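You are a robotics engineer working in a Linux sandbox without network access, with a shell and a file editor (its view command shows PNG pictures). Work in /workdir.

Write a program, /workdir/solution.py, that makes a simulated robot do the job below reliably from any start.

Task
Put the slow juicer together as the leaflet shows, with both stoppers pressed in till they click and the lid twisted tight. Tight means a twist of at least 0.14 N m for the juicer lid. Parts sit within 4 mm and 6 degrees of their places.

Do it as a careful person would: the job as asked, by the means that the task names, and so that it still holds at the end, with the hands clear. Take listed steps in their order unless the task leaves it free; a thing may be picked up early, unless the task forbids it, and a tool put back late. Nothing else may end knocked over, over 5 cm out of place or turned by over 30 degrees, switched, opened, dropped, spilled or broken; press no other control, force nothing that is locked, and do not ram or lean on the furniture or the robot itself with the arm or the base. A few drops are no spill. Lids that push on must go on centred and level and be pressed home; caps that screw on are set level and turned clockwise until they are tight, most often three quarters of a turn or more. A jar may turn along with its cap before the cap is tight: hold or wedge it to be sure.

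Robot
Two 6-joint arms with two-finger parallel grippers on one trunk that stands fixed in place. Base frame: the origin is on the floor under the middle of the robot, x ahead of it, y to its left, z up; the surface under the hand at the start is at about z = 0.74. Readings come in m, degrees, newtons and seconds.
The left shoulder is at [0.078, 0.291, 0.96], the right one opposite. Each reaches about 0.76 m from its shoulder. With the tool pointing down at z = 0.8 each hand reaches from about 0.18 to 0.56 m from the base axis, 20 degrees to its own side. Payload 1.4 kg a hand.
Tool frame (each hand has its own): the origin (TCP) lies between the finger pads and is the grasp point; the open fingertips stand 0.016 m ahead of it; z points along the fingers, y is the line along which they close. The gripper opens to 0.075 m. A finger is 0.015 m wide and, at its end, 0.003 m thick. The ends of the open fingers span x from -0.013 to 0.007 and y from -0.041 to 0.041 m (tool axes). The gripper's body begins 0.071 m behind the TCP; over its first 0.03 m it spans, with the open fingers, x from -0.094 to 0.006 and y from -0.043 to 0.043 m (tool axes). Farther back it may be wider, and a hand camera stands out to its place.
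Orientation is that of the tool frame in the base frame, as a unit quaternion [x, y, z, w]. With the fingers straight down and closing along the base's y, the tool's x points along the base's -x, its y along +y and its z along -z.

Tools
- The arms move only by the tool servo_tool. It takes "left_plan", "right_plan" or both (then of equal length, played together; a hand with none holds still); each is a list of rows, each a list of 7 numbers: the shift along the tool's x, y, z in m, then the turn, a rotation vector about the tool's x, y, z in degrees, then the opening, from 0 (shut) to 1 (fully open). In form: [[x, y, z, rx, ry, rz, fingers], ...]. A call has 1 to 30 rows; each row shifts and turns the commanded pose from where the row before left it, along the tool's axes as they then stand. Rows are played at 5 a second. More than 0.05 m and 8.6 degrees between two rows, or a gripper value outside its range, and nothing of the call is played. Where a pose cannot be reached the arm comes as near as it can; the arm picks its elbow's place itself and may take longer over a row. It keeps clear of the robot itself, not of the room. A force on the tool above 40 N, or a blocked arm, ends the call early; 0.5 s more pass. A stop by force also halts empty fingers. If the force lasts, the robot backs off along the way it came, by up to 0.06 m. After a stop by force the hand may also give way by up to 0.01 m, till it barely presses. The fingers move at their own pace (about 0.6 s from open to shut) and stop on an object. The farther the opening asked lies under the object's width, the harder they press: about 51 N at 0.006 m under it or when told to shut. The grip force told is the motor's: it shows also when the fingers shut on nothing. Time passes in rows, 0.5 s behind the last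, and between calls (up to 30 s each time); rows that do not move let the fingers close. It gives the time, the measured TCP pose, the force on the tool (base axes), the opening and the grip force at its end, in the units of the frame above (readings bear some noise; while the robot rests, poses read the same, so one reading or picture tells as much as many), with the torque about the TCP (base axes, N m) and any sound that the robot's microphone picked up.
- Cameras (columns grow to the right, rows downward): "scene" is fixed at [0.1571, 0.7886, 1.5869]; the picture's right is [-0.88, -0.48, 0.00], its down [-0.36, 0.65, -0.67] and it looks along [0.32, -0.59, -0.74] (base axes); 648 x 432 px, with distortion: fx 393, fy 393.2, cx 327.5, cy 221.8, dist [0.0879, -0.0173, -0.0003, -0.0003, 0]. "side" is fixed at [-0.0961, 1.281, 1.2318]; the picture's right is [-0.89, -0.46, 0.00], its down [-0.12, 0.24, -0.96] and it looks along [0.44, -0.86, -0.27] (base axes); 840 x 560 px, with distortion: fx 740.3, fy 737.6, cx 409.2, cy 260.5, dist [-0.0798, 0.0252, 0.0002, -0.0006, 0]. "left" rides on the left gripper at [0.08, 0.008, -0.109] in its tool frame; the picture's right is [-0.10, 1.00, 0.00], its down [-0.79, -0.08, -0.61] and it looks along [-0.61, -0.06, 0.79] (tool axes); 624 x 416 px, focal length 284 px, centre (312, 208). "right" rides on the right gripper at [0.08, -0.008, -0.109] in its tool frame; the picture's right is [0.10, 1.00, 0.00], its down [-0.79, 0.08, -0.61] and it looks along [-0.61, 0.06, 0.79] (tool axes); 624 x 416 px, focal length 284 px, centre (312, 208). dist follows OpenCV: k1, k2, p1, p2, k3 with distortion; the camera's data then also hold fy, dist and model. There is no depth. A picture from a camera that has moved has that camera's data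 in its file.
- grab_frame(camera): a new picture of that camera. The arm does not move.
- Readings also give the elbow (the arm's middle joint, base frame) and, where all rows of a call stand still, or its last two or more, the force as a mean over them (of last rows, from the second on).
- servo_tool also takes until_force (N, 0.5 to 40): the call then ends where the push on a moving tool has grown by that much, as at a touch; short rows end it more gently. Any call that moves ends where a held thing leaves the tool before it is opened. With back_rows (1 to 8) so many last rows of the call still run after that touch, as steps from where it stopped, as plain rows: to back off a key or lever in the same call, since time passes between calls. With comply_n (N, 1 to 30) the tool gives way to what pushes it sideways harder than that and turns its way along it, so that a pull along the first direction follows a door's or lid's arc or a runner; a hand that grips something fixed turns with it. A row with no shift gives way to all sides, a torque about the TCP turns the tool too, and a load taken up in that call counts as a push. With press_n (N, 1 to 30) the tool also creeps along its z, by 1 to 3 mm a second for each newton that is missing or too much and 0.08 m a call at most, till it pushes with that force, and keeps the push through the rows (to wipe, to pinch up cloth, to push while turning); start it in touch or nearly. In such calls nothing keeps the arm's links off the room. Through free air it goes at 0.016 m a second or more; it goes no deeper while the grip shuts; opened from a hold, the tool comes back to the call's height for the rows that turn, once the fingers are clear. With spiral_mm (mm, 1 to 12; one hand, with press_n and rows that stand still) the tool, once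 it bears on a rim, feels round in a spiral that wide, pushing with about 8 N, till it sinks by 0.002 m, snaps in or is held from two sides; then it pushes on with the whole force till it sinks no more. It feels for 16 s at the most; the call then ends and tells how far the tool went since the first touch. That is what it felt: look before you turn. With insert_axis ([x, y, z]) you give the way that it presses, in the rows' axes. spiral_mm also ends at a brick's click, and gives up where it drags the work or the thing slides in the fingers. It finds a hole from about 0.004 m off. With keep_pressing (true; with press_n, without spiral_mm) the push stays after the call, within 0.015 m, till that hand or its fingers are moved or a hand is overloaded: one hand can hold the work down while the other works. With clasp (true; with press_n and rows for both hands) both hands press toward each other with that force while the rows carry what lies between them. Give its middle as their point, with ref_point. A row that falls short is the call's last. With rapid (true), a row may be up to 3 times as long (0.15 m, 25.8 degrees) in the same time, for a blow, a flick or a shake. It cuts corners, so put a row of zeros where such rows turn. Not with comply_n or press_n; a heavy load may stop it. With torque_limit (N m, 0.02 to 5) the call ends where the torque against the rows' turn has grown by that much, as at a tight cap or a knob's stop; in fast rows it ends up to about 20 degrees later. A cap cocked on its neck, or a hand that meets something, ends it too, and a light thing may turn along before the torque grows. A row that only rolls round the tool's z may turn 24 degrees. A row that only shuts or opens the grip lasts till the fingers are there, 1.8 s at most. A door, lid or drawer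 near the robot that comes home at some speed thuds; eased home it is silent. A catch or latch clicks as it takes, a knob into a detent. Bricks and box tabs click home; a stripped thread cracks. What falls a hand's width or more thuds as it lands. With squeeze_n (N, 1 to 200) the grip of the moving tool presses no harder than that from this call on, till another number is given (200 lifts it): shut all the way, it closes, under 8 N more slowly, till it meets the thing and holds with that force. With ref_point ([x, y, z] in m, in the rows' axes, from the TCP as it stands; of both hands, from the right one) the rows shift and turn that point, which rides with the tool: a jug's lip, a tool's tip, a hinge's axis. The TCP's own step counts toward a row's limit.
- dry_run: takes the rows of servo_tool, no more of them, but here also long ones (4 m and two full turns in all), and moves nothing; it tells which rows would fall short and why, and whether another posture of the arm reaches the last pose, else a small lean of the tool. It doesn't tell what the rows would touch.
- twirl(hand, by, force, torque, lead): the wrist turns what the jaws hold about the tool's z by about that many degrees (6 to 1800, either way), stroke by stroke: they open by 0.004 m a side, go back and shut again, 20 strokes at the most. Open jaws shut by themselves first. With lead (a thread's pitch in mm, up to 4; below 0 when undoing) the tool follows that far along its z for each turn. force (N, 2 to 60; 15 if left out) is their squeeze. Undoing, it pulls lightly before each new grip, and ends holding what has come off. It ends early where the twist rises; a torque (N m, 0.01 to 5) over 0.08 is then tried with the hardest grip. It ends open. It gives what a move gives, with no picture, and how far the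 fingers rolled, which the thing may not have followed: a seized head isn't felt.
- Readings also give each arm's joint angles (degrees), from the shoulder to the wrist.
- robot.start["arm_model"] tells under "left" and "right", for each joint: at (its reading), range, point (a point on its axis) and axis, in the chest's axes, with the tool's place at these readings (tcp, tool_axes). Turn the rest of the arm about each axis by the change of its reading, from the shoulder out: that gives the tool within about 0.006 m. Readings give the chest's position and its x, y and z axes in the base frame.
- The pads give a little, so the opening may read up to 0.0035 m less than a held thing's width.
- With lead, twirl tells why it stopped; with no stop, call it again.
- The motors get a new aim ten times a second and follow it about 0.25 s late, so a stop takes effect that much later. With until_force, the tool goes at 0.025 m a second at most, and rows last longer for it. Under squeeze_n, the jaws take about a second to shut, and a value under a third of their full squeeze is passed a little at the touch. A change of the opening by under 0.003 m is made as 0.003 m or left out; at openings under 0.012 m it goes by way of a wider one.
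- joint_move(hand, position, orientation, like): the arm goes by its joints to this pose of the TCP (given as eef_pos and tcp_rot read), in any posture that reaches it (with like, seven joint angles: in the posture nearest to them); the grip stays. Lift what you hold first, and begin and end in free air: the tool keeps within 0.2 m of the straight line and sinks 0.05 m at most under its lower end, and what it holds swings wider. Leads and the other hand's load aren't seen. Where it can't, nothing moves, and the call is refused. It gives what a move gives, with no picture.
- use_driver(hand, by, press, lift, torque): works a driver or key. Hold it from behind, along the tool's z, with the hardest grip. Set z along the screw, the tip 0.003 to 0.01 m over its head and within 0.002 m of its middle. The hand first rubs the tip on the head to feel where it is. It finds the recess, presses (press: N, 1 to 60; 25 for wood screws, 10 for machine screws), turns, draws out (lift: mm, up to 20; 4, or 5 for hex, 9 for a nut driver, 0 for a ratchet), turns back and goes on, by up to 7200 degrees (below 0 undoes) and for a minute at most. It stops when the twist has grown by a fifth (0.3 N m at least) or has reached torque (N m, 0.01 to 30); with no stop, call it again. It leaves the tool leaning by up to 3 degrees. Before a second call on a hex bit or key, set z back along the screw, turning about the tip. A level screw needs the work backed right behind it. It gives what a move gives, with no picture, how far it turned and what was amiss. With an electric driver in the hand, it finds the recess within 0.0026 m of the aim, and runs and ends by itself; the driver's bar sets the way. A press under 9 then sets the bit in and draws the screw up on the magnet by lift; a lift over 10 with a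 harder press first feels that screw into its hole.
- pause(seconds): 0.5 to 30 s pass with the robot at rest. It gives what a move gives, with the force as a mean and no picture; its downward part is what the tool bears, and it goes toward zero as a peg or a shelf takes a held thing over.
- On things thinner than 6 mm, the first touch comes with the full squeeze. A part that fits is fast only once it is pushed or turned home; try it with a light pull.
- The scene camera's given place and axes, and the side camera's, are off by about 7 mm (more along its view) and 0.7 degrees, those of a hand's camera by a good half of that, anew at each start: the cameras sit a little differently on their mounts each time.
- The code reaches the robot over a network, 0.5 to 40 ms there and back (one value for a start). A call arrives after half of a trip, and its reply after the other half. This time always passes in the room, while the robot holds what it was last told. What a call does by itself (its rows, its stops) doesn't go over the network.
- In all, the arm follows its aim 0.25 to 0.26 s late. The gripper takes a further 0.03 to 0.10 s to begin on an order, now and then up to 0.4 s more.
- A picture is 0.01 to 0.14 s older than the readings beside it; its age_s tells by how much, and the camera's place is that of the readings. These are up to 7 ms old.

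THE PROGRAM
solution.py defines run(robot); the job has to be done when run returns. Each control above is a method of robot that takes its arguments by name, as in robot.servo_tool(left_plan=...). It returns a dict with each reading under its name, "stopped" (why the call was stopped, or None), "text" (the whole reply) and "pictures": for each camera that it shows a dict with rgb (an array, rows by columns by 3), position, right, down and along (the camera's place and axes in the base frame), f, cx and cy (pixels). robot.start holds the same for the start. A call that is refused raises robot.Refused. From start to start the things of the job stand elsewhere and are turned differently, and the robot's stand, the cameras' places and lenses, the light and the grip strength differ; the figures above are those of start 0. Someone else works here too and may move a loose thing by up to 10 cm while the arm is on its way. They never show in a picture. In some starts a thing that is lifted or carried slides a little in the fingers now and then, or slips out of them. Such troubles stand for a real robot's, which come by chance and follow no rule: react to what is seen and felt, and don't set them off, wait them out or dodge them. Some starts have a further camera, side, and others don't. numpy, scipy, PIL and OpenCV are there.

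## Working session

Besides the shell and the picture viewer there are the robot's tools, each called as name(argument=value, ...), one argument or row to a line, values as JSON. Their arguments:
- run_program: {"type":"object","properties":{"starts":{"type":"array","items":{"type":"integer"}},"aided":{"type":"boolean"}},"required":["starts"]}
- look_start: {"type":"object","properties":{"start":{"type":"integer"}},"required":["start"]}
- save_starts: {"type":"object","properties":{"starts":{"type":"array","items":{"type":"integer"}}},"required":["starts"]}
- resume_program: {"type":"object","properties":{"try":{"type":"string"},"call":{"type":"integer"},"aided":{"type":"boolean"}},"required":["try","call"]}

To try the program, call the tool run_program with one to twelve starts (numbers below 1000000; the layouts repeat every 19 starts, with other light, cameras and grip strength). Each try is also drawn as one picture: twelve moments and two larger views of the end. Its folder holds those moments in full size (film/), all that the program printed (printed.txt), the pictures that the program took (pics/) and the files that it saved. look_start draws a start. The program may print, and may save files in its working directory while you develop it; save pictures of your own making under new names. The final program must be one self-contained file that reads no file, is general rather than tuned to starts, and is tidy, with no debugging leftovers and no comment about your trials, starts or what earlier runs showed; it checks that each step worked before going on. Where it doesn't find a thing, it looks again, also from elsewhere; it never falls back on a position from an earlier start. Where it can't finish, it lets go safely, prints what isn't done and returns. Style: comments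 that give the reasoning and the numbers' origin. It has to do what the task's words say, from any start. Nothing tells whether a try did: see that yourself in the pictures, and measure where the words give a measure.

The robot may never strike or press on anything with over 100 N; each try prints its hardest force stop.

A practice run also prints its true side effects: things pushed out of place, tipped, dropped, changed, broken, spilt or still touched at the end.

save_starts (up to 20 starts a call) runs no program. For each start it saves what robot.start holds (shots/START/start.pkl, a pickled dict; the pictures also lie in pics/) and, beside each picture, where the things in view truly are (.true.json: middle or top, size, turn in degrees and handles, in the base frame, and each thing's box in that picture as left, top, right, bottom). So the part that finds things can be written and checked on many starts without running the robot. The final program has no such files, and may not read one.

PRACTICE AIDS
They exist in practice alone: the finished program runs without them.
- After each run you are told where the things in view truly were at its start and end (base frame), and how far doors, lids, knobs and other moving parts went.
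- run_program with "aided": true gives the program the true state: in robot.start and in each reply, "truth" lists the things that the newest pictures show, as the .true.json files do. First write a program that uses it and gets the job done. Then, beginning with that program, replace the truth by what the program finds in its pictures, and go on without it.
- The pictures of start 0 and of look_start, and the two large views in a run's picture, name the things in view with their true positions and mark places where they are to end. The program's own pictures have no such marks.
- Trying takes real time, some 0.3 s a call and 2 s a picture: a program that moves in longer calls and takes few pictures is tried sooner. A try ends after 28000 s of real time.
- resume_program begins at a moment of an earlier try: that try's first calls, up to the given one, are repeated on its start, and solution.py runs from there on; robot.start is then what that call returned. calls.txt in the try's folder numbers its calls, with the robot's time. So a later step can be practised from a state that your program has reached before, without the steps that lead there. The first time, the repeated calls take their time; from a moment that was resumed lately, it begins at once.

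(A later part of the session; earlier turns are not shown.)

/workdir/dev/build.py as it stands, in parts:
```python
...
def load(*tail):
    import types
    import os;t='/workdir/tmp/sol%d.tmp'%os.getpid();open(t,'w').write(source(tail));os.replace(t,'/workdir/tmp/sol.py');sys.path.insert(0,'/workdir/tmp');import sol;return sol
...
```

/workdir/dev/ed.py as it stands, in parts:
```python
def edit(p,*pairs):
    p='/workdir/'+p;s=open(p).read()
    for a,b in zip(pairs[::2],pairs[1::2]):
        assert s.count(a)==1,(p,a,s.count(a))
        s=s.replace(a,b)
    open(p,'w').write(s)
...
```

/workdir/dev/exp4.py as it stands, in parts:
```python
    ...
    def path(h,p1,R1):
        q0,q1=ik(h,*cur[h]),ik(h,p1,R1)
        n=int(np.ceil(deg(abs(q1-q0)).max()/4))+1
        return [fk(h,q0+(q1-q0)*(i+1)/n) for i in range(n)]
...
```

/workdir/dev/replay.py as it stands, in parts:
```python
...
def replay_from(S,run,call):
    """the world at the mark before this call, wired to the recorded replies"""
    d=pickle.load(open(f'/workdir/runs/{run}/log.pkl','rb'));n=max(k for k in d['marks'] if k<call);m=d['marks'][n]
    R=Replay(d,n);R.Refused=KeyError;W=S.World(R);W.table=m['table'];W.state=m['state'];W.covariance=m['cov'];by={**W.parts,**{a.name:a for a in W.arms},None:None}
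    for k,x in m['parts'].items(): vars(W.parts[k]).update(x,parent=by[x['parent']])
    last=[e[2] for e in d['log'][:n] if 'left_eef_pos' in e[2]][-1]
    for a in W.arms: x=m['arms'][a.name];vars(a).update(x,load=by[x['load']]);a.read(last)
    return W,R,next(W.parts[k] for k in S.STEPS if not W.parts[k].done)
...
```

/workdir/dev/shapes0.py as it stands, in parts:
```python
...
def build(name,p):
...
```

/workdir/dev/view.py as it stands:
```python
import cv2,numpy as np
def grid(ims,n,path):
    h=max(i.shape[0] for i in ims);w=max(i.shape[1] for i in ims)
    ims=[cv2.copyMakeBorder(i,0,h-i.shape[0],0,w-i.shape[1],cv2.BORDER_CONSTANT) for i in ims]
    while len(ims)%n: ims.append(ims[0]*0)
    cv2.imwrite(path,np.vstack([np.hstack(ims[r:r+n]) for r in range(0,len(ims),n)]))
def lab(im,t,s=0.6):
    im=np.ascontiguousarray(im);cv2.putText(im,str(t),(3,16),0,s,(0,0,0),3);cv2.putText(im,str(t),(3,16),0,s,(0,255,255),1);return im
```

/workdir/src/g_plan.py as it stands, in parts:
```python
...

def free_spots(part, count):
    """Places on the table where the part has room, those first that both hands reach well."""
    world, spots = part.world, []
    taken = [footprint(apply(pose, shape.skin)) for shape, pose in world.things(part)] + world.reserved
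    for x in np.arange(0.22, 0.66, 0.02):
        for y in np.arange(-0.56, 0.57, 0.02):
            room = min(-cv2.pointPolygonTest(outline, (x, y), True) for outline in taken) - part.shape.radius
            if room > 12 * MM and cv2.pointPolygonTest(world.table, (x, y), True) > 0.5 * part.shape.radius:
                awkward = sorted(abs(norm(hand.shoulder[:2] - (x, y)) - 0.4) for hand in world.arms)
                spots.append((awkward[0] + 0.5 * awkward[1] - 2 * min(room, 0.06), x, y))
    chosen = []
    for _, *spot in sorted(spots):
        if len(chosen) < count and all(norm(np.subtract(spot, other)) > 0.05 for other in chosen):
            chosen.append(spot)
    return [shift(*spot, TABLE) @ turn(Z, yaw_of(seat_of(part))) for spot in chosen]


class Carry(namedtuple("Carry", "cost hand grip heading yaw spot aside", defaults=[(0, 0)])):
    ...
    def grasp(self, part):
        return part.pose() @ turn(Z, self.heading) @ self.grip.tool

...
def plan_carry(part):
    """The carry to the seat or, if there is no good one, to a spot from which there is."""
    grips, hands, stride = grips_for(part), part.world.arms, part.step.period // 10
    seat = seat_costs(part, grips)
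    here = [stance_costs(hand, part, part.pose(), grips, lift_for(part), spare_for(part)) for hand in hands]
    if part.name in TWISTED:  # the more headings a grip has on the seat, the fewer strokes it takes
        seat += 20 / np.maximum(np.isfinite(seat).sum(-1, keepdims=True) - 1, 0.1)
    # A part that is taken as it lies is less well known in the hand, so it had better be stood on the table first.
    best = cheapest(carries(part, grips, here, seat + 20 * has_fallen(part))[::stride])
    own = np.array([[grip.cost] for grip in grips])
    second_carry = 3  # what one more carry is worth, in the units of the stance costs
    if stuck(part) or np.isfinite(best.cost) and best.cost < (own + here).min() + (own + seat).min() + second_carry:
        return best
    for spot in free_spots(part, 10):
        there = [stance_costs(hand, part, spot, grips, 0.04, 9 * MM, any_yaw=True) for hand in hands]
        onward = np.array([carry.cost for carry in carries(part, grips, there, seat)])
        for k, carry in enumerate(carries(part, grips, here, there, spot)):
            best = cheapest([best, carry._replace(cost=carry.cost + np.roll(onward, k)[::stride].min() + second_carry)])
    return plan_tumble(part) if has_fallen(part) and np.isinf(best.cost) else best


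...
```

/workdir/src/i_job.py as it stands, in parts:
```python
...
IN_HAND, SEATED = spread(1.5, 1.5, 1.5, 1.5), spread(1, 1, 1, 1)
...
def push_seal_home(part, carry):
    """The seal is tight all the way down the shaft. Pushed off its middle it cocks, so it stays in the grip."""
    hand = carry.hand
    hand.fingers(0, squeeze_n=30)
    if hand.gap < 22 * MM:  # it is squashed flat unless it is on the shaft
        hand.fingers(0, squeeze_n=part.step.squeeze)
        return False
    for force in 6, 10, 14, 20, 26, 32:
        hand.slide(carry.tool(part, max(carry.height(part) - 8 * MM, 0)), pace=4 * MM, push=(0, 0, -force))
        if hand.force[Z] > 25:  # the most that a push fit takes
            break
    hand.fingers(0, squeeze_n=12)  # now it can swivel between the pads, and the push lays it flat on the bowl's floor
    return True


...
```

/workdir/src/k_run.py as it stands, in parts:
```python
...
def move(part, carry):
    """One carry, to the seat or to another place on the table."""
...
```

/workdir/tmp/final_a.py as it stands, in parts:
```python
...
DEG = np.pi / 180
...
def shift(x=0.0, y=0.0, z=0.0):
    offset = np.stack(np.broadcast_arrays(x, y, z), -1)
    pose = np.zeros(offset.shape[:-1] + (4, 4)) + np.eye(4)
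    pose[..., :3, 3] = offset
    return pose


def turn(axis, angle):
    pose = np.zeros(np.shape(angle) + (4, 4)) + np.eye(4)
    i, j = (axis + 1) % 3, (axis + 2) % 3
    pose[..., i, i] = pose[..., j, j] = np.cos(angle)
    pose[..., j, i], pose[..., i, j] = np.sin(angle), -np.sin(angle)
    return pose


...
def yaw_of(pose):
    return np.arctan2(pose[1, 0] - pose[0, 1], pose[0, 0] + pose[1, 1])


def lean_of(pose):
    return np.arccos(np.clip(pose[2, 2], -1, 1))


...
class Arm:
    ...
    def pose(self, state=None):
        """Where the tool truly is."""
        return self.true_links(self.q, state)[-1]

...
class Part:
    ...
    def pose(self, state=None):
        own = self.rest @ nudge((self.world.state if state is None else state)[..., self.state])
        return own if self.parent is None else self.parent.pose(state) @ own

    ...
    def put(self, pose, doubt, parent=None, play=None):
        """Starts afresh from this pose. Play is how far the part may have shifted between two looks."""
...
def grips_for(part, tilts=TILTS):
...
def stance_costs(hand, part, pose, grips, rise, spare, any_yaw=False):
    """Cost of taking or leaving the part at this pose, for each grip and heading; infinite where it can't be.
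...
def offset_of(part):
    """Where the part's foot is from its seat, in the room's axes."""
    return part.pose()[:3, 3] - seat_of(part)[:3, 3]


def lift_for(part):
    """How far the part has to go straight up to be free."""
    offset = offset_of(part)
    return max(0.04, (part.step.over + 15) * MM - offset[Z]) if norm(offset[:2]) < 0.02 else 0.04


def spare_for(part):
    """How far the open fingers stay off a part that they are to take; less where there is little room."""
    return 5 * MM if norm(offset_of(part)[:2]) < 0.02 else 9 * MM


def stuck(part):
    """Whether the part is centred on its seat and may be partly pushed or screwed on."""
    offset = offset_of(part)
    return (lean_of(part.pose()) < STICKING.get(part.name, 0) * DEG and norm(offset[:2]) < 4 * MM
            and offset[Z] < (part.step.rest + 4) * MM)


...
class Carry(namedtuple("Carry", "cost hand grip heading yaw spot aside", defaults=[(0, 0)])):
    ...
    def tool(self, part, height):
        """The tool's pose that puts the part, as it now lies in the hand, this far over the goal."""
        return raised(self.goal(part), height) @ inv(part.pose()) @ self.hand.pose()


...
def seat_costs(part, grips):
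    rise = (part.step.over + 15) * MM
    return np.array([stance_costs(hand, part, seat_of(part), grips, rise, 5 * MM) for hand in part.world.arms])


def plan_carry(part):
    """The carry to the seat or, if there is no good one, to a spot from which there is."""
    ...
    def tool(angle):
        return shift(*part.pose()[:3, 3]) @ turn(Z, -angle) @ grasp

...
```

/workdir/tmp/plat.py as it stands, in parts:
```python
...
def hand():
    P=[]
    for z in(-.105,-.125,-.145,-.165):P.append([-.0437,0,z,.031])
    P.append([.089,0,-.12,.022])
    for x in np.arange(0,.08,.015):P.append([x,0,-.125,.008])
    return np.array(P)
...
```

```bash
cd /workdir && sed -n 55,80p runs/062_start199/trace.txt; cat dev/build.py; cat dev/replay.py; cat dev/trace.py; cat dev/rec.py; grep -n "SEAL_HOLDS" src/b_shapes.py
```

```text
    look 202 q0.57 n261 j-1 L1  at[641. 341.  -0.] err[ 2  2 -1] foot0 tilt0 yaw est80 true80 gap20.8
    held 206 q0.61 n250 j-1 L1  at[637. 338.  35.] err[2 2 0] foot33 tilt1 yaw est82 true83 gap3.8
    held 208 q0.56 n234 j-1 L1  off[-2.7  3.1 46.4] lean1 err[0 0 0] foot170 tilt1 yaw est1 true1 gap3.8
    held 213 q0.57 n230 j-1 L1  off[-3.   2.4 38.8] lean1 err[0 0 0] foot162 tilt1 yaw est1 true1 gap3.8
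    held 222 q0.58 n181 j-1 L1  off[ 0.5 -0.5 -0. ] lean1 err[ 0  0 -1] foot125 tilt1 yaw est0 true0 gap3.8
  descend 222 True aside [0. 0.] F [-0.  0.  5.]
    seen 226 q0.55 n182 j-1 L1  off[ 1.1 -0.1 -0.3] lean1 err[ 0  0 -1] foot125 tilt0 yaw est-0 true0
  moved 226 bowl True
== 226 seal right tilt30 cost4.9 
    look 229 q0.77 n60 j-1 L1  at[ 395. -343.   -0.] err[-3 -1 -1] foot0 tilt0 gap42.5
    look 233 q0.76 n65 j-1 L1  at[ 395. -343.   -0.] err[-3 -1 -1] foot0 tilt0 gap42.5
    look 236 q0.70 n65 j-1 L1  at[ 395. -343.   -0.] err[-3 -1 -1] foot0 tilt0 gap42.5
    held 240 q0.63 n40 j-1 L1  at[ 394. -343.   40.] err[-3  0 -1] foot39 tilt0 gap25.1
    held 242 q0.66 n43 j-1 L1  off[-0.1 -2.3 69.4] lean0 err[ 1  2 -1] foot199 tilt1 gap25.1
    held 247 q0.69 n44 j-1 L1  off[-0.   2.2 36.4] lean0 err[-1  0 -1] foot165 tilt1 gap25.1
    held 251 q0.61 n42 j-1 L3  off[ 1.5  1.9 22.2] lean12 err[ 0  1 -2] foot147 tilt16 gap26.8
  descend 251 False aside [0. 0.] F [7. 3. 1.]
    held 255 q0.52 n25 j-1 L7  off[ 0.1  0.3 24.5] lean4 err[0 1 0] foot149 tilt14 gap26.4
    held 260 q0.54 n24 j-1 L3  off[ 0.9  0.8 24.4] lean3 err[0 1 0] foot149 tilt14 gap26.4
  descend 260 True aside [0. 0.] F [4. 2. 1.]
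  finished 267 True  off[-6.3 -1.5 -2. ] lean2 err[ -7  -1 -19] foot142 tilt11 F [ 1. -1. 24.] T [-1.8  7.8  0.1]
    seen 271 q0.54 n40 j-1 L1  off[ 2.4  1.5 13.6] lean8 err[ 2  2 -3] foot142 tilt10
  moved 271 seal False
== 271 seal left tilt28 costinf 
  !! 271 take NoWay no hand can take the seal to its place
== 273 seal left tilt31 costinf 
import sys,glob
def source(tail=None):
    s=''.join(open(f).read() for f in sorted(glob.glob('/workdir/src/?_*.py')))
    for t in (tail or []):
        if '@' in t:
            import pickle,zlib,base64
            r,n=t.split('@');d=pickle.load(open(f'/workdir/runs/{r}/log.pkl','rb'));n=int(n);m=d['marks'][n];m['call']=n
            last=[e[2] for e in d['log'][:n] if 'left_eef_pos' in e[2]]
            m['start']={**d['start'],**(last[-1] if last else {}),'pictures':{k:None for k in d['start']['pictures']}};m['truth']=m['start'].get('truth')
            s+='\nMARK=%r\n'%base64.b64encode(zlib.compress(pickle.dumps(m)))
        else: s+='\n'+open(f'/workdir/dev/{t}.py').read()
    return s
def load(*tail):
    import types
    import os;t='/workdir/tmp/sol%d.tmp'%os.getpid();open(t,'w').write(source(tail));os.replace(t,'/workdir/tmp/sol.py');sys.path.insert(0,'/workdir/tmp');import sol;return sol
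if __name__=='__main__':
    open('/workdir/solution.py','w').write(source(sys.argv[1:]).rstrip()+'\n');print(len(source(sys.argv[1:]).splitlines()),'lines')
import sys,pickle,glob,cv2,numpy as np
sys.path.insert(0,'/workdir/dev');sys.path.insert(0,'/workdir')
class Fake:
    def __init__(s,start): s.start=start
def survey(S,start):
    """world + views from a recorded survey"""
    d=pickle.load(open(glob.glob(f'/workdir/runs/01[78]_start{start}/log.pkl')[0],'rb'))
    W=S.World(Fake(d['start']));views=[];truth={}
    for h in W.arms:
        W.fit_fingers(W.view(h.name,d['start']['pictures'][h.name]))
    for t in d['start']['truth']: truth[(t['name'],tuple(t['centre']))]=t
    for n,k,r in d['log']:
        if 'left_eef_pos' in r:
            for h in W.arms: h.read(r)
        for t in r.get('truth') or []: truth[(t['name'],tuple(t['centre']))]=t
        for c,p in r['pictures'].items():
            p=dict(p,rgb=cv2.imdecode(p['rgb'],1));v=W.view(c,p);v.rgb=p['rgb'];views.append(v)
    return W,views,list(truth.values())
class Replay:
    """plays a recorded try back from a mark, whatever the program asks"""
    def __init__(s,d,n): s.d=d;s.n=n;s.start=d['start']
    def __getattr__(s,name):
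        def call(**k):
            nm,kk,r=s.d['log'][s.n];s.n+=1
            assert nm==name,(s.n,nm,name)
            return dict(r,pictures={c:dict(p,rgb=cv2.imdecode(p['rgb'],1)) for c,p in r['pictures'].items()})
        return call
def at_call(S,run,call):
    """the world at the last mark before this call, with the arms read at the call; and that call's view"""
    d=pickle.load(open(f'/workdir/runs/{run}/log.pkl','rb'));n=max(k for k in d['marks'] if k<call);m=d['marks'][n]
    W=S.World(Fake(d['start']));W.table=m['table'];W.state=m['state'];W.covariance=m['cov'];by={**W.parts,**{a.name:a for a in W.arms},None:None}
    for k,x in m['parts'].items(): vars(W.parts[k]).update(x,parent=by[x['parent']])
    for a in W.arms: x=m['arms'][a.name];vars(a).update(x,load=by[x['load']])
    last=[e[2] for e in d['log'][:call] if 'left_eef_pos' in e[2]][-1]
    for a in W.arms: a.read(last)
    v=None
    for c,p in d['log'][call-1][2]['pictures'].items():
        p=dict(p,rgb=cv2.imdecode(p['rgb'],1));v=W.view(c,p);v.rgb=p['rgb']
    return W,v,d
def replay_from(S,run,call):
    """the world at the mark before this call, wired to the recorded replies"""
    d=pickle.load(open(f'/workdir/runs/{run}/log.pkl','rb'));n=max(k for k in d['marks'] if k<call);m=d['marks'][n]
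    R=Replay(d,n);R.Refused=KeyError;W=S.World(R);W.table=m['table'];W.state=m['state'];W.covariance=m['cov'];by={**W.parts,**{a.name:a for a in W.arms},None:None}
    for k,x in m['parts'].items(): vars(W.parts[k]).update(x,parent=by[x['parent']])
    last=[e[2] for e in d['log'][:n] if 'left_eef_pos' in e[2]][-1]
    for a in W.arms: x=m['arms'][a.name];vars(a).update(x,load=by[x['load']]);a.read(last)
    return W,R,next(W.parts[k] for k in S.STEPS if not W.parts[k].done)
class Loose(Replay):
    """like Replay, but the number of plain moves between two pictures or finger orders may differ"""
    def __getattr__(s,name):
        kind=lambda n,k:'pic' if n!='servo_tool' else 'fingers' if len(k.get('left_plan') or k['right_plan'])==1 else 'move'
        def call(**k):
            log=s.d['log'];want=kind(name,k)
            while kind(*log[s.n][:2])!=want and (want=='pic' or want=='fingers' and kind(*log[s.n][:2])=='move'): s.n+=1
            if kind(*log[s.n][:2])==want: s.n+=1
            last=next(e[2] for e in log[s.n-1::-1] if 'left_eef_pos' in e[2])
            for a in s.W.arms: a.read(last)
            if want!='pic': return last
            r=log[s.n-1][2];assert k['camera'] in r['pictures']
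            return dict(r,pictures={c:dict(p,rgb=cv2.imdecode(p['rgb'],1)) for c,p in r['pictures'].items()})
        return call
# development tail: records everything and prints a compact trace
import traceback
REC=None;OUT=[]
def say(*a): OUT.append(' '.join(str(x) for x in a))
def terr(part):
    if not REC.truth or part.name=='leaflet': return ''
    t,tb=true_of(REC,part),true_of(REC,part.world.base)
    if not(t and tb): return ''
    e=apply(part.pose(),[0,0,part.shape.height/2])-apply(part.world.base.pose(),[0,0,.0785])-(np.array(t['centre'])-tb['centre'])
    y=' yaw est%.0f true%.0f'%(wrap(yaw_of(part.pose())-yaw_of(part.world.base.pose()),np.pi)/DEG,wrap((t['yaw']-tb['yaw'])*DEG,np.pi)/DEG) if part.name in('bowl','cage') else ''
    return ' err%s foot%.0f tilt%s'%(np.round(e*1000).astype(int),(t['foot_top_z'][0]-TABLE)*1000,t['tilt'])+y
def where(part):
    if not part.step: return terr(part)
    d=offset_of(part)
    return (' off%s lean%.0f'%(d*1000,lean_of(part.pose())/DEG) if norm(d[:2])<.03 else ' at%s'%np.round((part.pose()[:3,3]-[0,0,TABLE])*1000))+terr(part)
def spy(name,after=None,before=None):
    f=globals()[name]
    def g(*a,**k):
        if before: before(*a,**k)
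        try: r=f(*a,**k)
        except Trouble as e:
            if not getattr(e,'told',0): say('  !!',REC.n,name,type(e).__name__,e);e.told=1
            raise
        if after: after(r,*a,*k.values())
        return r
    globals()[name]=g
    for k_,v in FINISH.items():
        if v is f: FINISH[k_]=g
_fit=World.fit_part
def fit_part(s,view,part,loose=0,shaded=False):
    f=_fit(s,view,part,loose,shaded);part.last='q%.2f n%d j%.0f L%d%s'%(f.quality,f.support,getattr(f,'jar',-1),loose,'S'*shaded);return f
World.fit_part=fit_part
spy('plan_carry',lambda c,p:say('==',REC.n,p.name,c.hand.name,'tilt%.0f cost%.1f'%(np.arccos(-c.grip.tool[2,2])/DEG,c.cost),'' if c.spot is None else 'via %s'%(c.spot[:2,3]*1000)))
spy('confirm',lambda r,h,p:say('    look',REC.n,p.last,where(p),'gap%.1f'%(h.gap*1000)))
spy('inspect',lambda r,h,p:say('    seen',REC.n,p.last,where(p)))
spy('confirm_held',lambda r,h,p:say('    held',REC.n,p.last,where(p),'gap%.1f'%(h.gap*1000)))
spy('descend',lambda r,p,c,rest:say('  descend',REC.n,r,'aside',np.array(c.aside)*1000,'F',c.hand.force.round(0)))
spy('relocate',lambda r,p:say('  relocated',REC.n,p.name,where(p)))
spy('spotted',lambda r,p:say('  spotted',REC.n,p.name,r,p.missed,where(p)))
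spy('check_table')
spy('seek',lambda r,p,*a:say('  sought',REC.n,p.name,where(p),'lean%.0f'%(lean_of(p.pose())/DEG)))
spy('move',lambda r,p,c:say('  moved',REC.n,p.name,p.done))
spy('persist',None,lambda p,*a:mark(REC,p.world))
spy('bring_within_reach',None,lambda w:mark(REC,w))
spy('plan_aside',lambda c,p:say('==',REC.n,p.name,c.hand.name,'aside cost%.1f'%c.cost,c.spot[:2,3]*1000))
spy('plan_draw',lambda d,w:say('==',REC.n,'draw side',d.side,d.way,len(d.moves)-1,[p.name for p in d.in_way],'over%.0f'%(overreach(w,w.base.pose())*1000)))
spy('pull',lambda r,b,d:say('  pulled',REC.n,b.pose()[:2,3]*1000,'%.0f'%(yaw_of(b.pose())/DEG),'over%.0f'%(overreach(b.world,b.pose())*1000),REC.truth and [true_of(REC,b)[k] for k in('centre','yaw')]))
for n_ in('push_seal_home','click_stopper','key_auger','tighten_lid'): spy(n_,lambda r,p,c:say('  finished',REC.n,r,where(p),'F',c.hand.force.round(0),'T',c.hand.torque*10))
for n_ in('take','bring','let_go','survey','plan_way_out'): spy(n_)
_run=run
def brief():
    """one line for the console"""
    s=[]
    for l in OUT:
        w=l.split()
        if s and w[0]=='!!' and s[-1].endswith(' '.join(w[4:])[:60]+']') and s[-1].startswith('['+w[1]): continue
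        if w[0]=='spotted': s.append('(%s%s)'%(w[2][:3],'+' if 'True' in w else '-'))
        elif w[0]=='!!': s.append('[%s %s]'%(w[1],' '.join(w[4:])[:60]))
        elif w[0]=='descend' and w[2]=='False': s.append('x')
        elif w[0]=='moved': s.append(''.join(x[:3] for x in w[2:-1])+('' if w[-1]=='True' else '?'))
        elif w[0] in('sought','CRASH','pulled'): s.append('<%s>'%' '.join(w[:4]))
    return ' '.join(s)
def run(robot):
    global REC
    REC=Rec(robot,say);t0=time.time()
    try:
        if 'MARK' in globals(): resumed(restore(REC))
        else: _run(REC)
    except Trouble as e: say('END',e)
    except Exception: say('CRASH',traceback.format_exc()[-900:]);print(OUT[-1][-500:])
    REC.save();open('trace.txt','w').write('\n'.join(OUT)+'\n')
    print(brief());print(verdict(),'| calls',REC.n,'real %.0f cpu %.0f'%(time.time()-t0,time.process_time()))
def resumed(W):
    if not W.parts['pulp cup'].done: bring_within_reach(W)
    for n in STEPS:
        if not W.parts[n].done: persist(W.parts[n],plan_carry)
def verdict():
    """the end by the truth: parts that are off their seats"""
    T={}
    for r in [REC.start]+[e[2] for e in REC.log]:
        seen=r.get('truth') or [];st=[t for t in seen if 'stopper' in t['name']]
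        for t in seen:
            if t['name'] in NAMES: T[NAMES[t['name']]]=t
        if len(st)==2: T['s']=st
    if 'base' not in T: return ''
    b=T['base'];B=shift(b['centre'][0],b['centre'][1],TABLE)@turn(Z,b['yaw']*DEG);out=[]
    mid={'pulp cup':(-98.6,55),'juice cup':(98.6,55),'sieve':(98.6,96),'bowl':(0,154),'seal':(0,133),'cage':(0,162),'screen':(0,168),'auger':(0,181),'lid':(0,227.3),'hopper':(0,287),'pusher':(0,279)}
    items=[(n,T[n],m) for n,m in mid.items() if n in T]+[('stopper',t,(79.9*np.sign(apply(inv(B),t['centre'])[0]),156)) for t in T.get('s',[])]
    for n,t,(x,z) in items:
        e=apply(inv(B),t['centre'])*1000-[x,0,z];yaw=wrap((t['yaw']-b['yaw'])*DEG,np.pi*(2 if n=='bowl' else 1))/DEG if n in('bowl','cage') else 0
        if norm(e)>2.8 or t['tilt']>3 or abs(yaw)>3.5: out.append('%s%s t%s y%.0f'%(n,e,t['tilt'],yaw))
    return 'OFF '+'; '.join(out[:3]) if out else 'all seated'
import pickle,time
class Rec:
    """records replies; gives the truth for printing"""
    def __init__(s,robot,say=print):
        s.Refused=getattr(robot,'Refused',KeyError);s.say=say;s.robot=robot;s.start=robot.start;s.log=[];s.truth=robot.start.get('truth');s.n=0;s.pic=0;s.marks={}
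    def __getattr__(s,name):
        f=getattr(s.robot,name)
        def call(**k):
            r=f(**k);s.n+=1
            if r.get('pictures'): s.pic+=1
            if r.get('truth'): s.truth=r['truth']
            odd={a:b for a,b in r.items() if not a.startswith(('left_','right_')) and 'allow a turn' not in a and not a.startswith('stop') and a not in('taken','time','text','pictures','truth','stopped','chest position','chest axes')}
            if odd or r.get('stopped'): s.say('   [%d]'%s.n,(r.get('stopped') or '')[:90],odd or '')
            c={a:b for a,b in r.items() if a!='pictures'}
            c['pictures']={n:{a:(cv2.imencode('.png',b)[1] if a=='rgb' else b) for a,b in p.items()} for n,p in r.get('pictures',{}).items()}
            s.log.append((name,k,c));return r
        return call
    def save(s,**more): pickle.dump(dict(start=s.start,log=s.log,marks=s.marks,**more),open('log.pkl','wb'))
def true_of(rec,part):
    ts=[t for t in rec.truth if NAMES.get(t['name'])==part.name or ('stopper' in part.name and 'stopper' in t['name'])]
    return min(ts,key=lambda t:norm(np.array(t['centre'])-part.pose()[:3,3])) if ts else None
def report(rec,part,tag='',fit=None,hand=None):
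    b=part.world.base;s='%-9s [%d]'%(tag,rec.n)
    st=step_between(seat_of(part),part.pose()) if part.step else np.zeros(6)
    d=part.pose()[:3,3]-seat_of(part)[:3,3]
    s+=' est-seat %s lean %.1f'%(d*1000,lean_of(part.pose())/DEG) if norm(d[:2])<.03 else ''
    if rec.truth:
        t,tb=true_of(rec,part),true_of(rec,b)
        if t and tb:
            e=apply(part.pose(),[0,0,part.shape.height/2])-apply(b.pose(),[0,0,.0785])-(np.array(t['centre'])-tb['centre'])
            s+=' err %s true foot %.0f tilt %s yaw %s'%(e*1000,(t['foot_top_z'][0]-TABLE)*1000,t['tilt'],t['yaw'])
    if fit is not None: s+=' q %.2f n %d jar %.0f'%(fit.quality,fit.support,getattr(fit,'jar',-1))
    if hand: s+=' gap %.1f F %s'%(hand.gap*1000,hand.force.round(0))
    print(s)

def mark(rec,W):
    nm=lambda p:p and p.name
    rec.marks[rec.n]=dict(state=W.state.copy(),cov=W.covariance.copy(),table=W.table,
        parts={n:dict({k:v for k,v in vars(p).items() if k not in('world','shape','step','parent')},parent=nm(p.parent)) for n,p in W.parts.items()},
        arms={a.name:dict(aim=a.aim,opening=a.opening,q_seen=a.q_seen,load=nm(a.load)) for a in W.arms})
def restore(rec):
    import base64,zlib
    m=pickle.loads(zlib.decompress(base64.b64decode(MARK)));rec.n=m['call'];rec.log=[('x',{},{'pictures':{}})]*rec.n
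    rec.start=dict(m['start'],**{k:v for k,v in rec.start.items() if k!='pictures'});rec.truth=rec.truth or m['truth']
    W=World(rec);W.table=m['table'];W.state=m['state'];W.covariance=m['cov'];by={**W.parts,**{a.name:a for a in W.arms},None:None}
    for n,d in m['parts'].items(): vars(W.parts[n]).update(d,parent=by[d['parent']])
    for a in W.arms: d=m['arms'][a.name];vars(a).update(d,load=by[d['load']])
    return W
235:SEAL_HOLDS = [Hold(24.5, 1, past=1), Hold(24.5, 2.5, past=2)]
248:    "seal": Step("base", 0, 129, 55, 29, 23, 10, 3, SEAL_HOLDS),  # more squeeze would press it oval
```

```bash
cd /workdir && cat dev/calls.py dev/pics.py; cat dev/t70.py; python3 dev/calls.py 062_start199 226 272
```

```text
import sys,pickle,numpy as np
np.set_printoptions(precision=1,suppress=True,linewidth=200)
d=pickle.load(open(f'runs/{sys.argv[1]}/log.pkl','rb'));a,b=int(sys.argv[2]),int(sys.argv[3]);names=sys.argv[4:]
for i,(n,k,r) in enumerate(d['log'],1):
    if a<=i<=b:
        s='%d %s'%(i,n[:5])
        for h in('left','right'):
            if h+'_plan' in k: s+=' %s%d pos%s gap%.1f/%.0fN F%s Tz%.2f'%(h[0],len(k[h+'_plan']),(np.array(r[h+'_eef_pos'])-[0,0,.74])*1000,r[h+'_finger_gap']*1000,r[h+'_finger_force'],np.round(r[h+'_wrist_force']).astype(int),r[h+'_ft_torque'][2])
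        for t in r.get('truth') or []:
            if any(x in t['name'] for x in names): s+=' | %s %s %.0f/%s y%.0f'%(t['name'][-5:],(np.array(t['centre'][:2])*1000).astype(int),(t['foot_top_z'][0]-.74)*1000,t['tilt'],t['yaw'])
        print(s,r.get('heard') or '',(r.get('stopped') or '')[15:60])
import sys,pickle,cv2,numpy as np;sys.path.insert(0,'dev')
from view import *
d=pickle.load(open(f'runs/{sys.argv[1]}/log.pkl','rb'));ims=[]
crop=eval(sys.argv[4]) if len(sys.argv)>4 else (0,624,0,416,1)
for i,(n,k,r) in enumerate(d['log'],1):
    if r['pictures'] and i in eval(sys.argv[2]):
        for c,p in r['pictures'].items():
            im=cv2.imdecode(p['rgb'],1)[:,:,::-1]
            if c in('left','right'): im=im[crop[2]:crop[3],crop[0]:crop[1]][::-1,::-1]
            ims.append(lab(cv2.resize(im,None,fx=crop[4],fy=crop[4],interpolation=cv2.INTER_CUBIC),f'{i} {c}'))
grid(ims,int(sys.argv[3]),'tmp/a.png');print(len(ims))
# rank of the true place in a wide net. usage: pattern...
from t48 import *
globals().update({k:v for k,v in vars(S).items() if not k.startswith('__')})
for pat in sys.argv[1:]:
  W,p,views,T,last=case(glob.glob('/workdir/tmp/cases/*%s*'%pat)[0],30)
  t0=time.time();opts=likely_poses(p,views,WHOLE_TABLE,True,40);print(pat,len(opts),'%.0f s'%(time.time()-t0))
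  f0=W.fit_part;F=[]
  def spy(*a,**k): r=f0(*a,**k);F.append(r);return r
  W.fit_part=spy
  for n,o in enumerate(opts):
    st=(W.state.copy(),W.covariance.copy());F.clear();ok=find(p,views,[o],.05)
    Q=[]
    for k in range(0,len(F),len(views)):
        fs=F[k:k+len(views)];s=np.sqrt([f.support for f in fs]);Q.append((s@[f.quality for f in fs]/(s.sum()+5),fs))
    q,fs=max(Q,key=lambda x:x[0])
    if q>.26 or norm(apply(o[1],p.shape.ball()[0])-T['centre'])<.04: print(n,'%.2f'%o[0],err(p,o[1],T),'->',err(p,p.pose(),T),'Q%.2f'%q,' '.join('%.0f/%d'%(100*f.quality,f.support) for f in fs if f.support>10)[:70])
    W.state,W.covariance=st;p.known=False
  print('%.0f s'%(time.time()-t0),flush=True)
226 grab_  
227 servo l23 pos[223.9 500.2 277.4] gap12.7/0N F[1 1 1] Tz0.01  
228 servo r16 pos[ 384.4 -338.9   75.1] gap42.5/0N F[-1  1  1] Tz-0.03  
229 grab_  
230 grab_  
231 grab_  
232 servo r4 pos[ 391.  -340.3   50.2] gap42.5/0N F[0 0 2] Tz-0.01  
233 grab_  
234 servo r3 pos[ 395.3 -340.7   34.5] gap42.5/0N F[-2  1  1] Tz0.02  
235 servo r3 pos[ 397.4 -341.1   26. ] gap42.5/0N F[-1  0  0] Tz-0.01  
236 grab_  
237 servo r3 pos[ 397.4 -341.1   26. ] gap42.5/0N F[-1  0  1] Tz0.01  
238 servo r1 pos[ 398.  -341.6   26.5] gap25.1/2N F[-2  0  0] Tz0.03  
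239 servo r5 pos[ 398.4 -341.8   66.2] gap25.1/3N F[1 0 0] Tz0.00  
240 grab_  
241 servo r21 pos[552.  -15.6 230.7] gap25.1/2N F[-3 -2 -1] Tz0.01  
242 grab_  
243 grab_  
244 grab_  
245 servo r4 pos[550.6 -12.5 199.7] gap25.1/3N F[-2 -2 -2] Tz0.03  
246 servo r3 pos[551.8 -12.8 196.9] gap25.1/3N F[-6 -4 -2] Tz-0.03  
247 grab_  
248 servo r3 pos[552.2 -14.9 192.2] gap25.1/2N F[-6 -3 -1] Tz-0.01  
249 servo r3 pos[551.9 -14.4 186.8] gap25.1/3N F[2 1 1] Tz0.01  
250 servo r3 pos[552.4 -14.3 183.1] gap26.8/6N F[7 3 1] Tz0.04  
251 grab_  
252 servo r3 pos[551.7 -15.3 185. ] gap26.7/6N F[-1  0 -3] Tz0.05  
253 servo r5 pos[546.3 -17.9 187.7] gap26.4/4N F[ 5  3 -1] Tz0.01  
254 grab_  
255 grab_  
256 servo r3 pos[545.9 -19.7 188.2] gap26.4/4N F[ 6  3 -1] Tz0.10  
257 servo r3 pos[545.9 -19.9 187.7] gap26.4/4N F[ 4  1 -1] Tz0.02  
258 servo r3 pos[544.9 -18.9 188.1] gap26.4/4N F[ 4  3 -2] Tz0.02  
259 servo r3 pos[544.6 -18.7 187.6] gap26.4/4N F[4 2 1] Tz-0.02  
260 grab_  
261 servo r1 pos[545.  -19.7 187.2] gap25.7/28N F[3 2 1] Tz-0.02  
262 servo r9 pos[543.1 -20.  184. ] gap25.7/29N F[ 0 -1  8] Tz-0.03  
263 servo r6 pos[542.5 -21.  179.7] gap25.7/28N F[2 1 9] Tz-0.02  
264 servo r7 pos[540.9 -21.1 173.8] gap25.7/28N F[-2  0 11] Tz0.02  
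265 servo r8 pos[538.4 -21.1 167.8] gap25.7/28N F[-2 -3 21] Tz0.06  
266 servo r8 pos[537.1 -21.5 161.2] gap25.7/28N F[ 4  0 26] Tz0.07  
267 servo r1 pos[537.2 -21.4 161.2] gap25.9/11N F[ 1 -1 24] Tz0.01  
268 servo r7 pos[542.4 -18.8 176.7] gap26.1/12N F[-4 -4  8] Tz0.03  
269 servo r1 pos[543.8 -17.8 177.6] gap33.9/0N F[-2 -2  5] Tz0.07  
270 servo r6 pos[526.3 -29.1 225.3] gap34.1/0N F[ 0  0 -1] Tz0.01  
271 grab_  
272 grab_  
```

```bash
cd /workdir && python3 dev/pics.py 062_start199 "[247,251,255,260,271,272]" 3 "(200,440,60,260,2)"
```

```text
6
```

View /workdir/tmp/a.png

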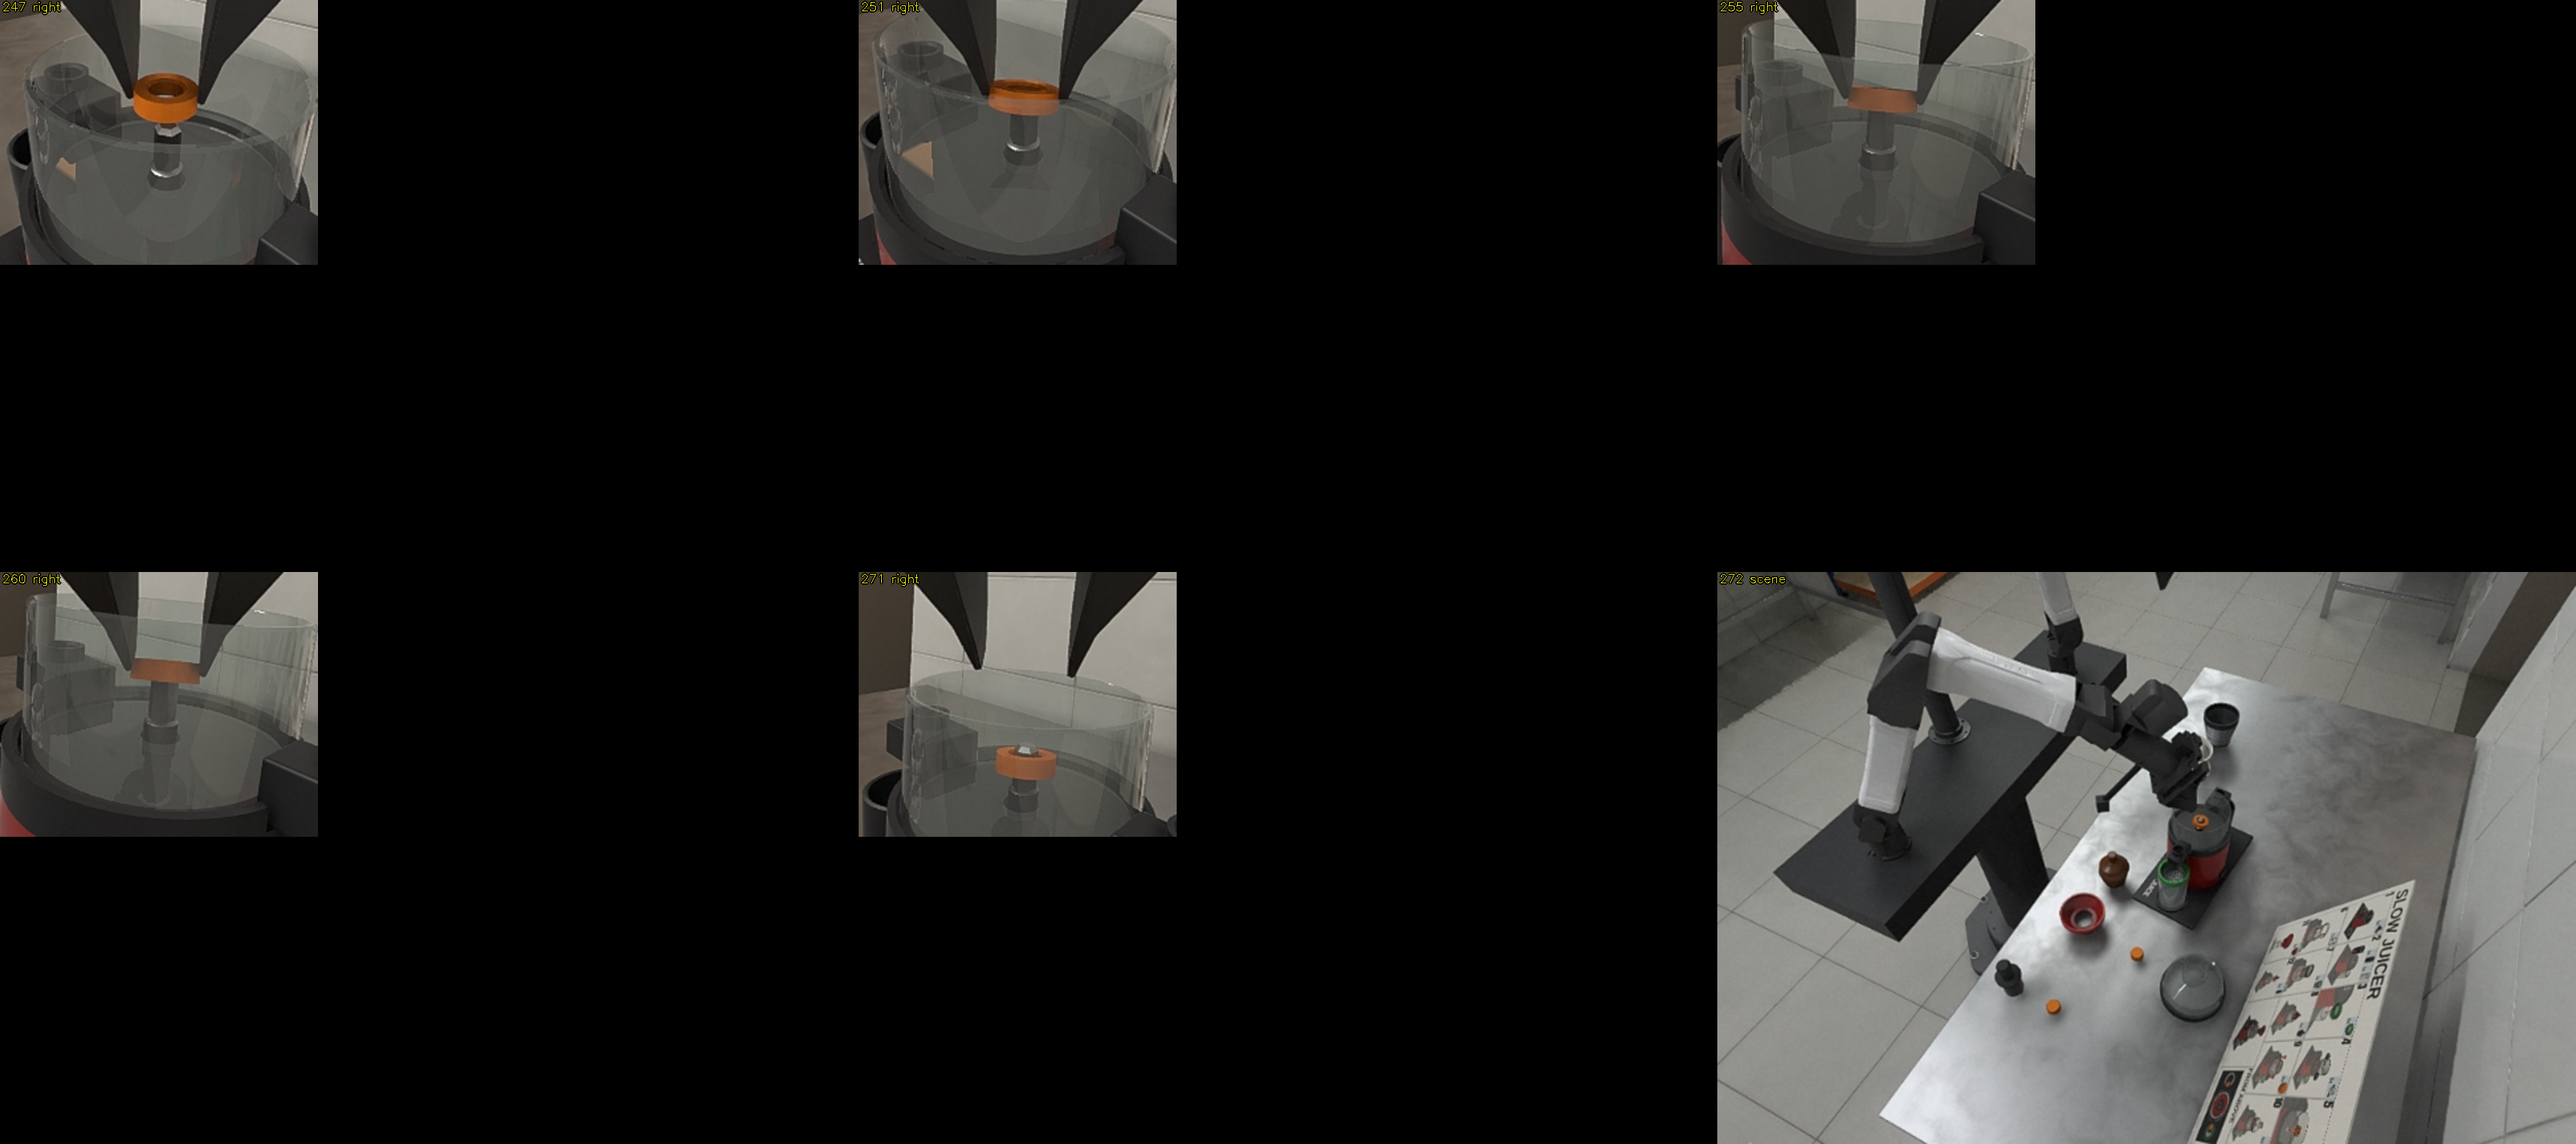

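```bash
cd /workdir && cp -r src tmp/src_ctx15_start && cat > dev/t71.py <<'E'
import sys;sys.path.insert(0,'dev')
import build,replay,numpy as np,pickle
S=build.load();globals().update({k:v for k,v in vars(S).items() if not k.startswith('__')})
np.set_printoptions(precision=1,suppress=True,linewidth=200)
W,R,p=replay.replay_from(S,'062_start199',230)
c=plan_carry(p);print(c.cost,c.hand.name)
g=grips_for(p);s=seat_costs(p,g);print('seat finite',np.isfinite(s).sum(),[(a,round(np.arccos(-g[i].tool[2,2])/DEG),h) for a,i,h in zip(*np.nonzero(np.isfinite(s)))])
move(p,c);print(R.n,offset_of(p)*1000,lean_of(p.pose())/DEG,stuck(p),p.failures)
print('bowl',offset_of(W.parts['bowl'])*1000,lean_of(W.parts['bowl'].pose())/DEG,'base',W.base.pose()[:3,3],lean_of(W.base.pose())/DEG)
for f in range(4):
    p.failures=f
    g=grips_for(p);s=seat_costs(p,g)
    h=np.array([stance_costs(a,p,p.pose(),g,lift_for(p),spare_for(p)) for a in W.arms])
    lv=shift(*p.pose()[:3,3])@turn(Z,yaw_of(p.pose()))
    h2=np.array([stance_costs(a,p,lv,g,lift_for(p),spare_for(p)) for a in W.arms])
    F=lambda s:sorted({(int(a),i//24,round(np.arccos(-g[i].tool[2,2])/DEG)) for a,i,h in zip(*np.nonzero(np.isfinite(s)))})
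    print(f,'seat',F(s),'\n  here',F(h),'\n  level',F(h2))
E
OMP_NUM_THREADS=1 timeout 500 python3 dev/t71.py 2>&1 | sed 's/np.int64//g'
```

```text
4.855565982049582 right
seat finite 8 [((1), 30, (11)), ((1), 30, (12)), ((1), 30, (13)), ((1), 30, (14)), ((1), 30, (11)), ((1), 30, (12)), ((1), 30, (13)), ((1), 30, (14))]
271 [ 2.4  1.5 13.6] 7.62331065043204 True 1
bowl [-0.8 -0.5  0.1] 0.20614594717275309 base [ 0.5 -0.   0.7] 0.24596474817039285
0 seat [(1, (0), 30), (1, (1), 30), (1, (1), 35)] 
  here [(0, (0), 40), (0, (0), 45), (0, (0), 50), (0, (1), 40), (0, (1), 45), (0, (1), 50), (0, (1), 55), (1, (0), 40), (1, (0), 45), (1, (0), 50), (1, (0), 55), (1, (1), 40), (1, (1), 45), (1, (1), 50), (1, (1), 55)] 
  level [(0, (0), 40), (0, (0), 45), (0, (1), 40), (0, (1), 45), (0, (1), 50), (1, (0), 30), (1, (0), 35), (1, (0), 40), (1, (0), 45), (1, (1), 30), (1, (1), 35), (1, (1), 40), (1, (1), 45), (1, (1), 50)]
1 seat [(1, (0), 32), (1, (1), 32)] 
  here [(0, (0), 42), (0, (0), 47), (0, (1), 42), (0, (1), 47), (0, (1), 52), (1, (0), 37), (1, (0), 42), (1, (0), 47), (1, (0), 52), (1, (1), 42), (1, (1), 47), (1, (1), 52), (1, (1), 57)] 
  level [(0, (0), 37), (0, (0), 42), (0, (1), 37), (0, (1), 42), (0, (1), 47), (1, (0), 32), (1, (0), 37), (1, (0), 42), (1, (0), 47), (1, (1), 32), (1, (1), 37), (1, (1), 42), (1, (1), 47)]
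2 seat [(1, (0), 29), (1, (0), 34), (1, (1), 29), (1, (1), 34)] 
  here [(0, (0), 44), (0, (0), 49), (0, (1), 44), (0, (1), 49), (0, (1), 54), (1, (0), 39), (1, (0), 44), (1, (0), 49), (1, (0), 54), (1, (1), 39), (1, (1), 44), (1, (1), 49), (1, (1), 54)] 
  level [(0, (0), 39), (0, (0), 44), (0, (1), 39), (0, (1), 44), (0, (1), 49), (1, (0), 29), (1, (0), 34), (1, (0), 39), (1, (0), 44), (1, (1), 34), (1, (1), 39), (1, (1), 44), (1, (1), 49)]
3 seat [(1, (0), 29), (1, (0), 34), (1, (1), 34)] 
  here [(0, (0), 44), (0, (1), 44), (0, (1), 49), (0, (1), 54), (1, (0), 39), (1, (0), 44), (1, (0), 49), (1, (0), 54), (1, (1), 39), (1, (1), 44), (1, (1), 49), (1, (1), 54)] 
  level [(0, (0), 39), (0, (0), 44), (0, (1), 39), (0, (1), 44), (0, (1), 49), (1, (0), 34), (1, (0), 39), (1, (0), 44), (1, (0), 49), (1, (1), 34), (1, (1), 39), (1, (1), 44), (1, (1), 49)]
```

```bash
cd /workdir && python3 - <<'E'
import sys;sys.path.insert(0,'dev')
from ed import edit
edit('src/g_plan.py',
'''def free_spots(part, count):''',
'''def straightened(part):
    """The pose that the hand goes by. It doesn't copy a stuck part's lean: in the bowl there is no room for that."""
    pose = part.pose()
    return shift(*pose[:3, 3]) @ turn(Z, yaw_of(pose)) if stuck(part) else pose


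def free_spots(part, count):''',
'''        return part.pose() @ turn(Z, self.heading) @ self.grip.tool''',
'''        return straightened(part) @ turn(Z, self.heading) @ self.grip.tool''',
'''    here = [stance_costs(hand, part, part.pose(), grips, lift_for(part), spare_for(part)) for hand in hands]''',
'''    here = [stance_costs(hand, part, straightened(part), grips, lift_for(part), spare_for(part)) for hand in hands]''')
edit('src/i_job.py',
'''        return False
    for force in 6, 10, 14, 20, 26, 32:''',
'''        return False
    part.put(straightened(part), IN_HAND, hand)  # from here on the shaft guides it
    for force in 6, 10, 14, 20, 26, 32:''')
E
python3 dev/build.py aid rec trace 062_start199@226
```

```text
2449 lines
```

resume_program(
  try="062_start199",
  call=226,
  aided=true,
)

```text
start 199: the program ran to its end; ended at 760 s after 370 calls; force stops 0; side effects: none; picture: runs/063_start199/film.png
truly, at the start (base frame, m): juicer base middle [0.57, -0.01, 0.818], turned -90.0 degrees; juice cup middle [0.56, -0.396, 0.783], turned -105.0 degrees; pulp cup middle [0.751, 0.002, 0.783], turned 51.0 degrees; cup sieve middle [0.416, 0.004, 0.752], turned 71.0 degrees; juicer bowl middle [0.739, 0.33, 0.769], turned 42.0 degrees; shaft seal middle [0.402, -0.34, 0.744], turned -1.0 degrees; wiper cage middle [0.429, 0.241, 0.773], turned -107.0 degrees; juicing screen middle [0.451, 0.371, 0.779], turned -80.0 degrees; auger middle [0.418, -0.12, 0.784], turned 9.0 degrees; hopper middle [0.414, -0.235, 0.762], turned -35.0 degrees; pusher middle [0.369, -0.404, 0.788], turned 49.0 degrees; spout stopper middle [0.454, -0.407, 0.75], turned 59.0 degrees; spout stopper middle [0.539, -0.256, 0.75], turned -150.0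 degrees; juicer lid middle [0.656, -0.27, 0.792], turned -6.0 degrees
truly, at the end (base frame, m): juicer base middle [0.555, -0.021, 0.818], turned -96.0 degrees; juice cup middle [0.546, -0.118, 0.795], turned -41.0 degrees; pulp cup middle [0.564, 0.077, 0.795], turned 55.0 degrees; cup sieve middle [0.547, -0.117, 0.836], turned 74.0 degrees; juicer bowl middle [0.556, -0.02, 0.894], turned -97.0 degrees; wiper cage middle [0.556, -0.02, 0.902], turned -97.0 degrees; juicing screen middle [0.556, -0.021, 0.908], turned -129.0 degrees; auger middle [0.556, -0.021, 0.921], turned 23.0 degrees; hopper middle [0.555, -0.02, 1.027], turned -28.0 degrees; pusher middle [0.556, -0.02, 1.019], turned 141.0 degrees; spout stopper middle [0.566, 0.059, 0.896], turned 102.0 degrees; spout stopper middle [0.546, -0.099, 0.896], turned -86.0 degrees; juicer lid middle [0.556, -0.02, 0.967], turned -164.0 degrees
sea cag scr aug pulsto? pulsto juisto lid hop pus
OFF sieve[-2.3  2.1 -0. ] t0 y0 | calls 596 real 607 cpu 59
```

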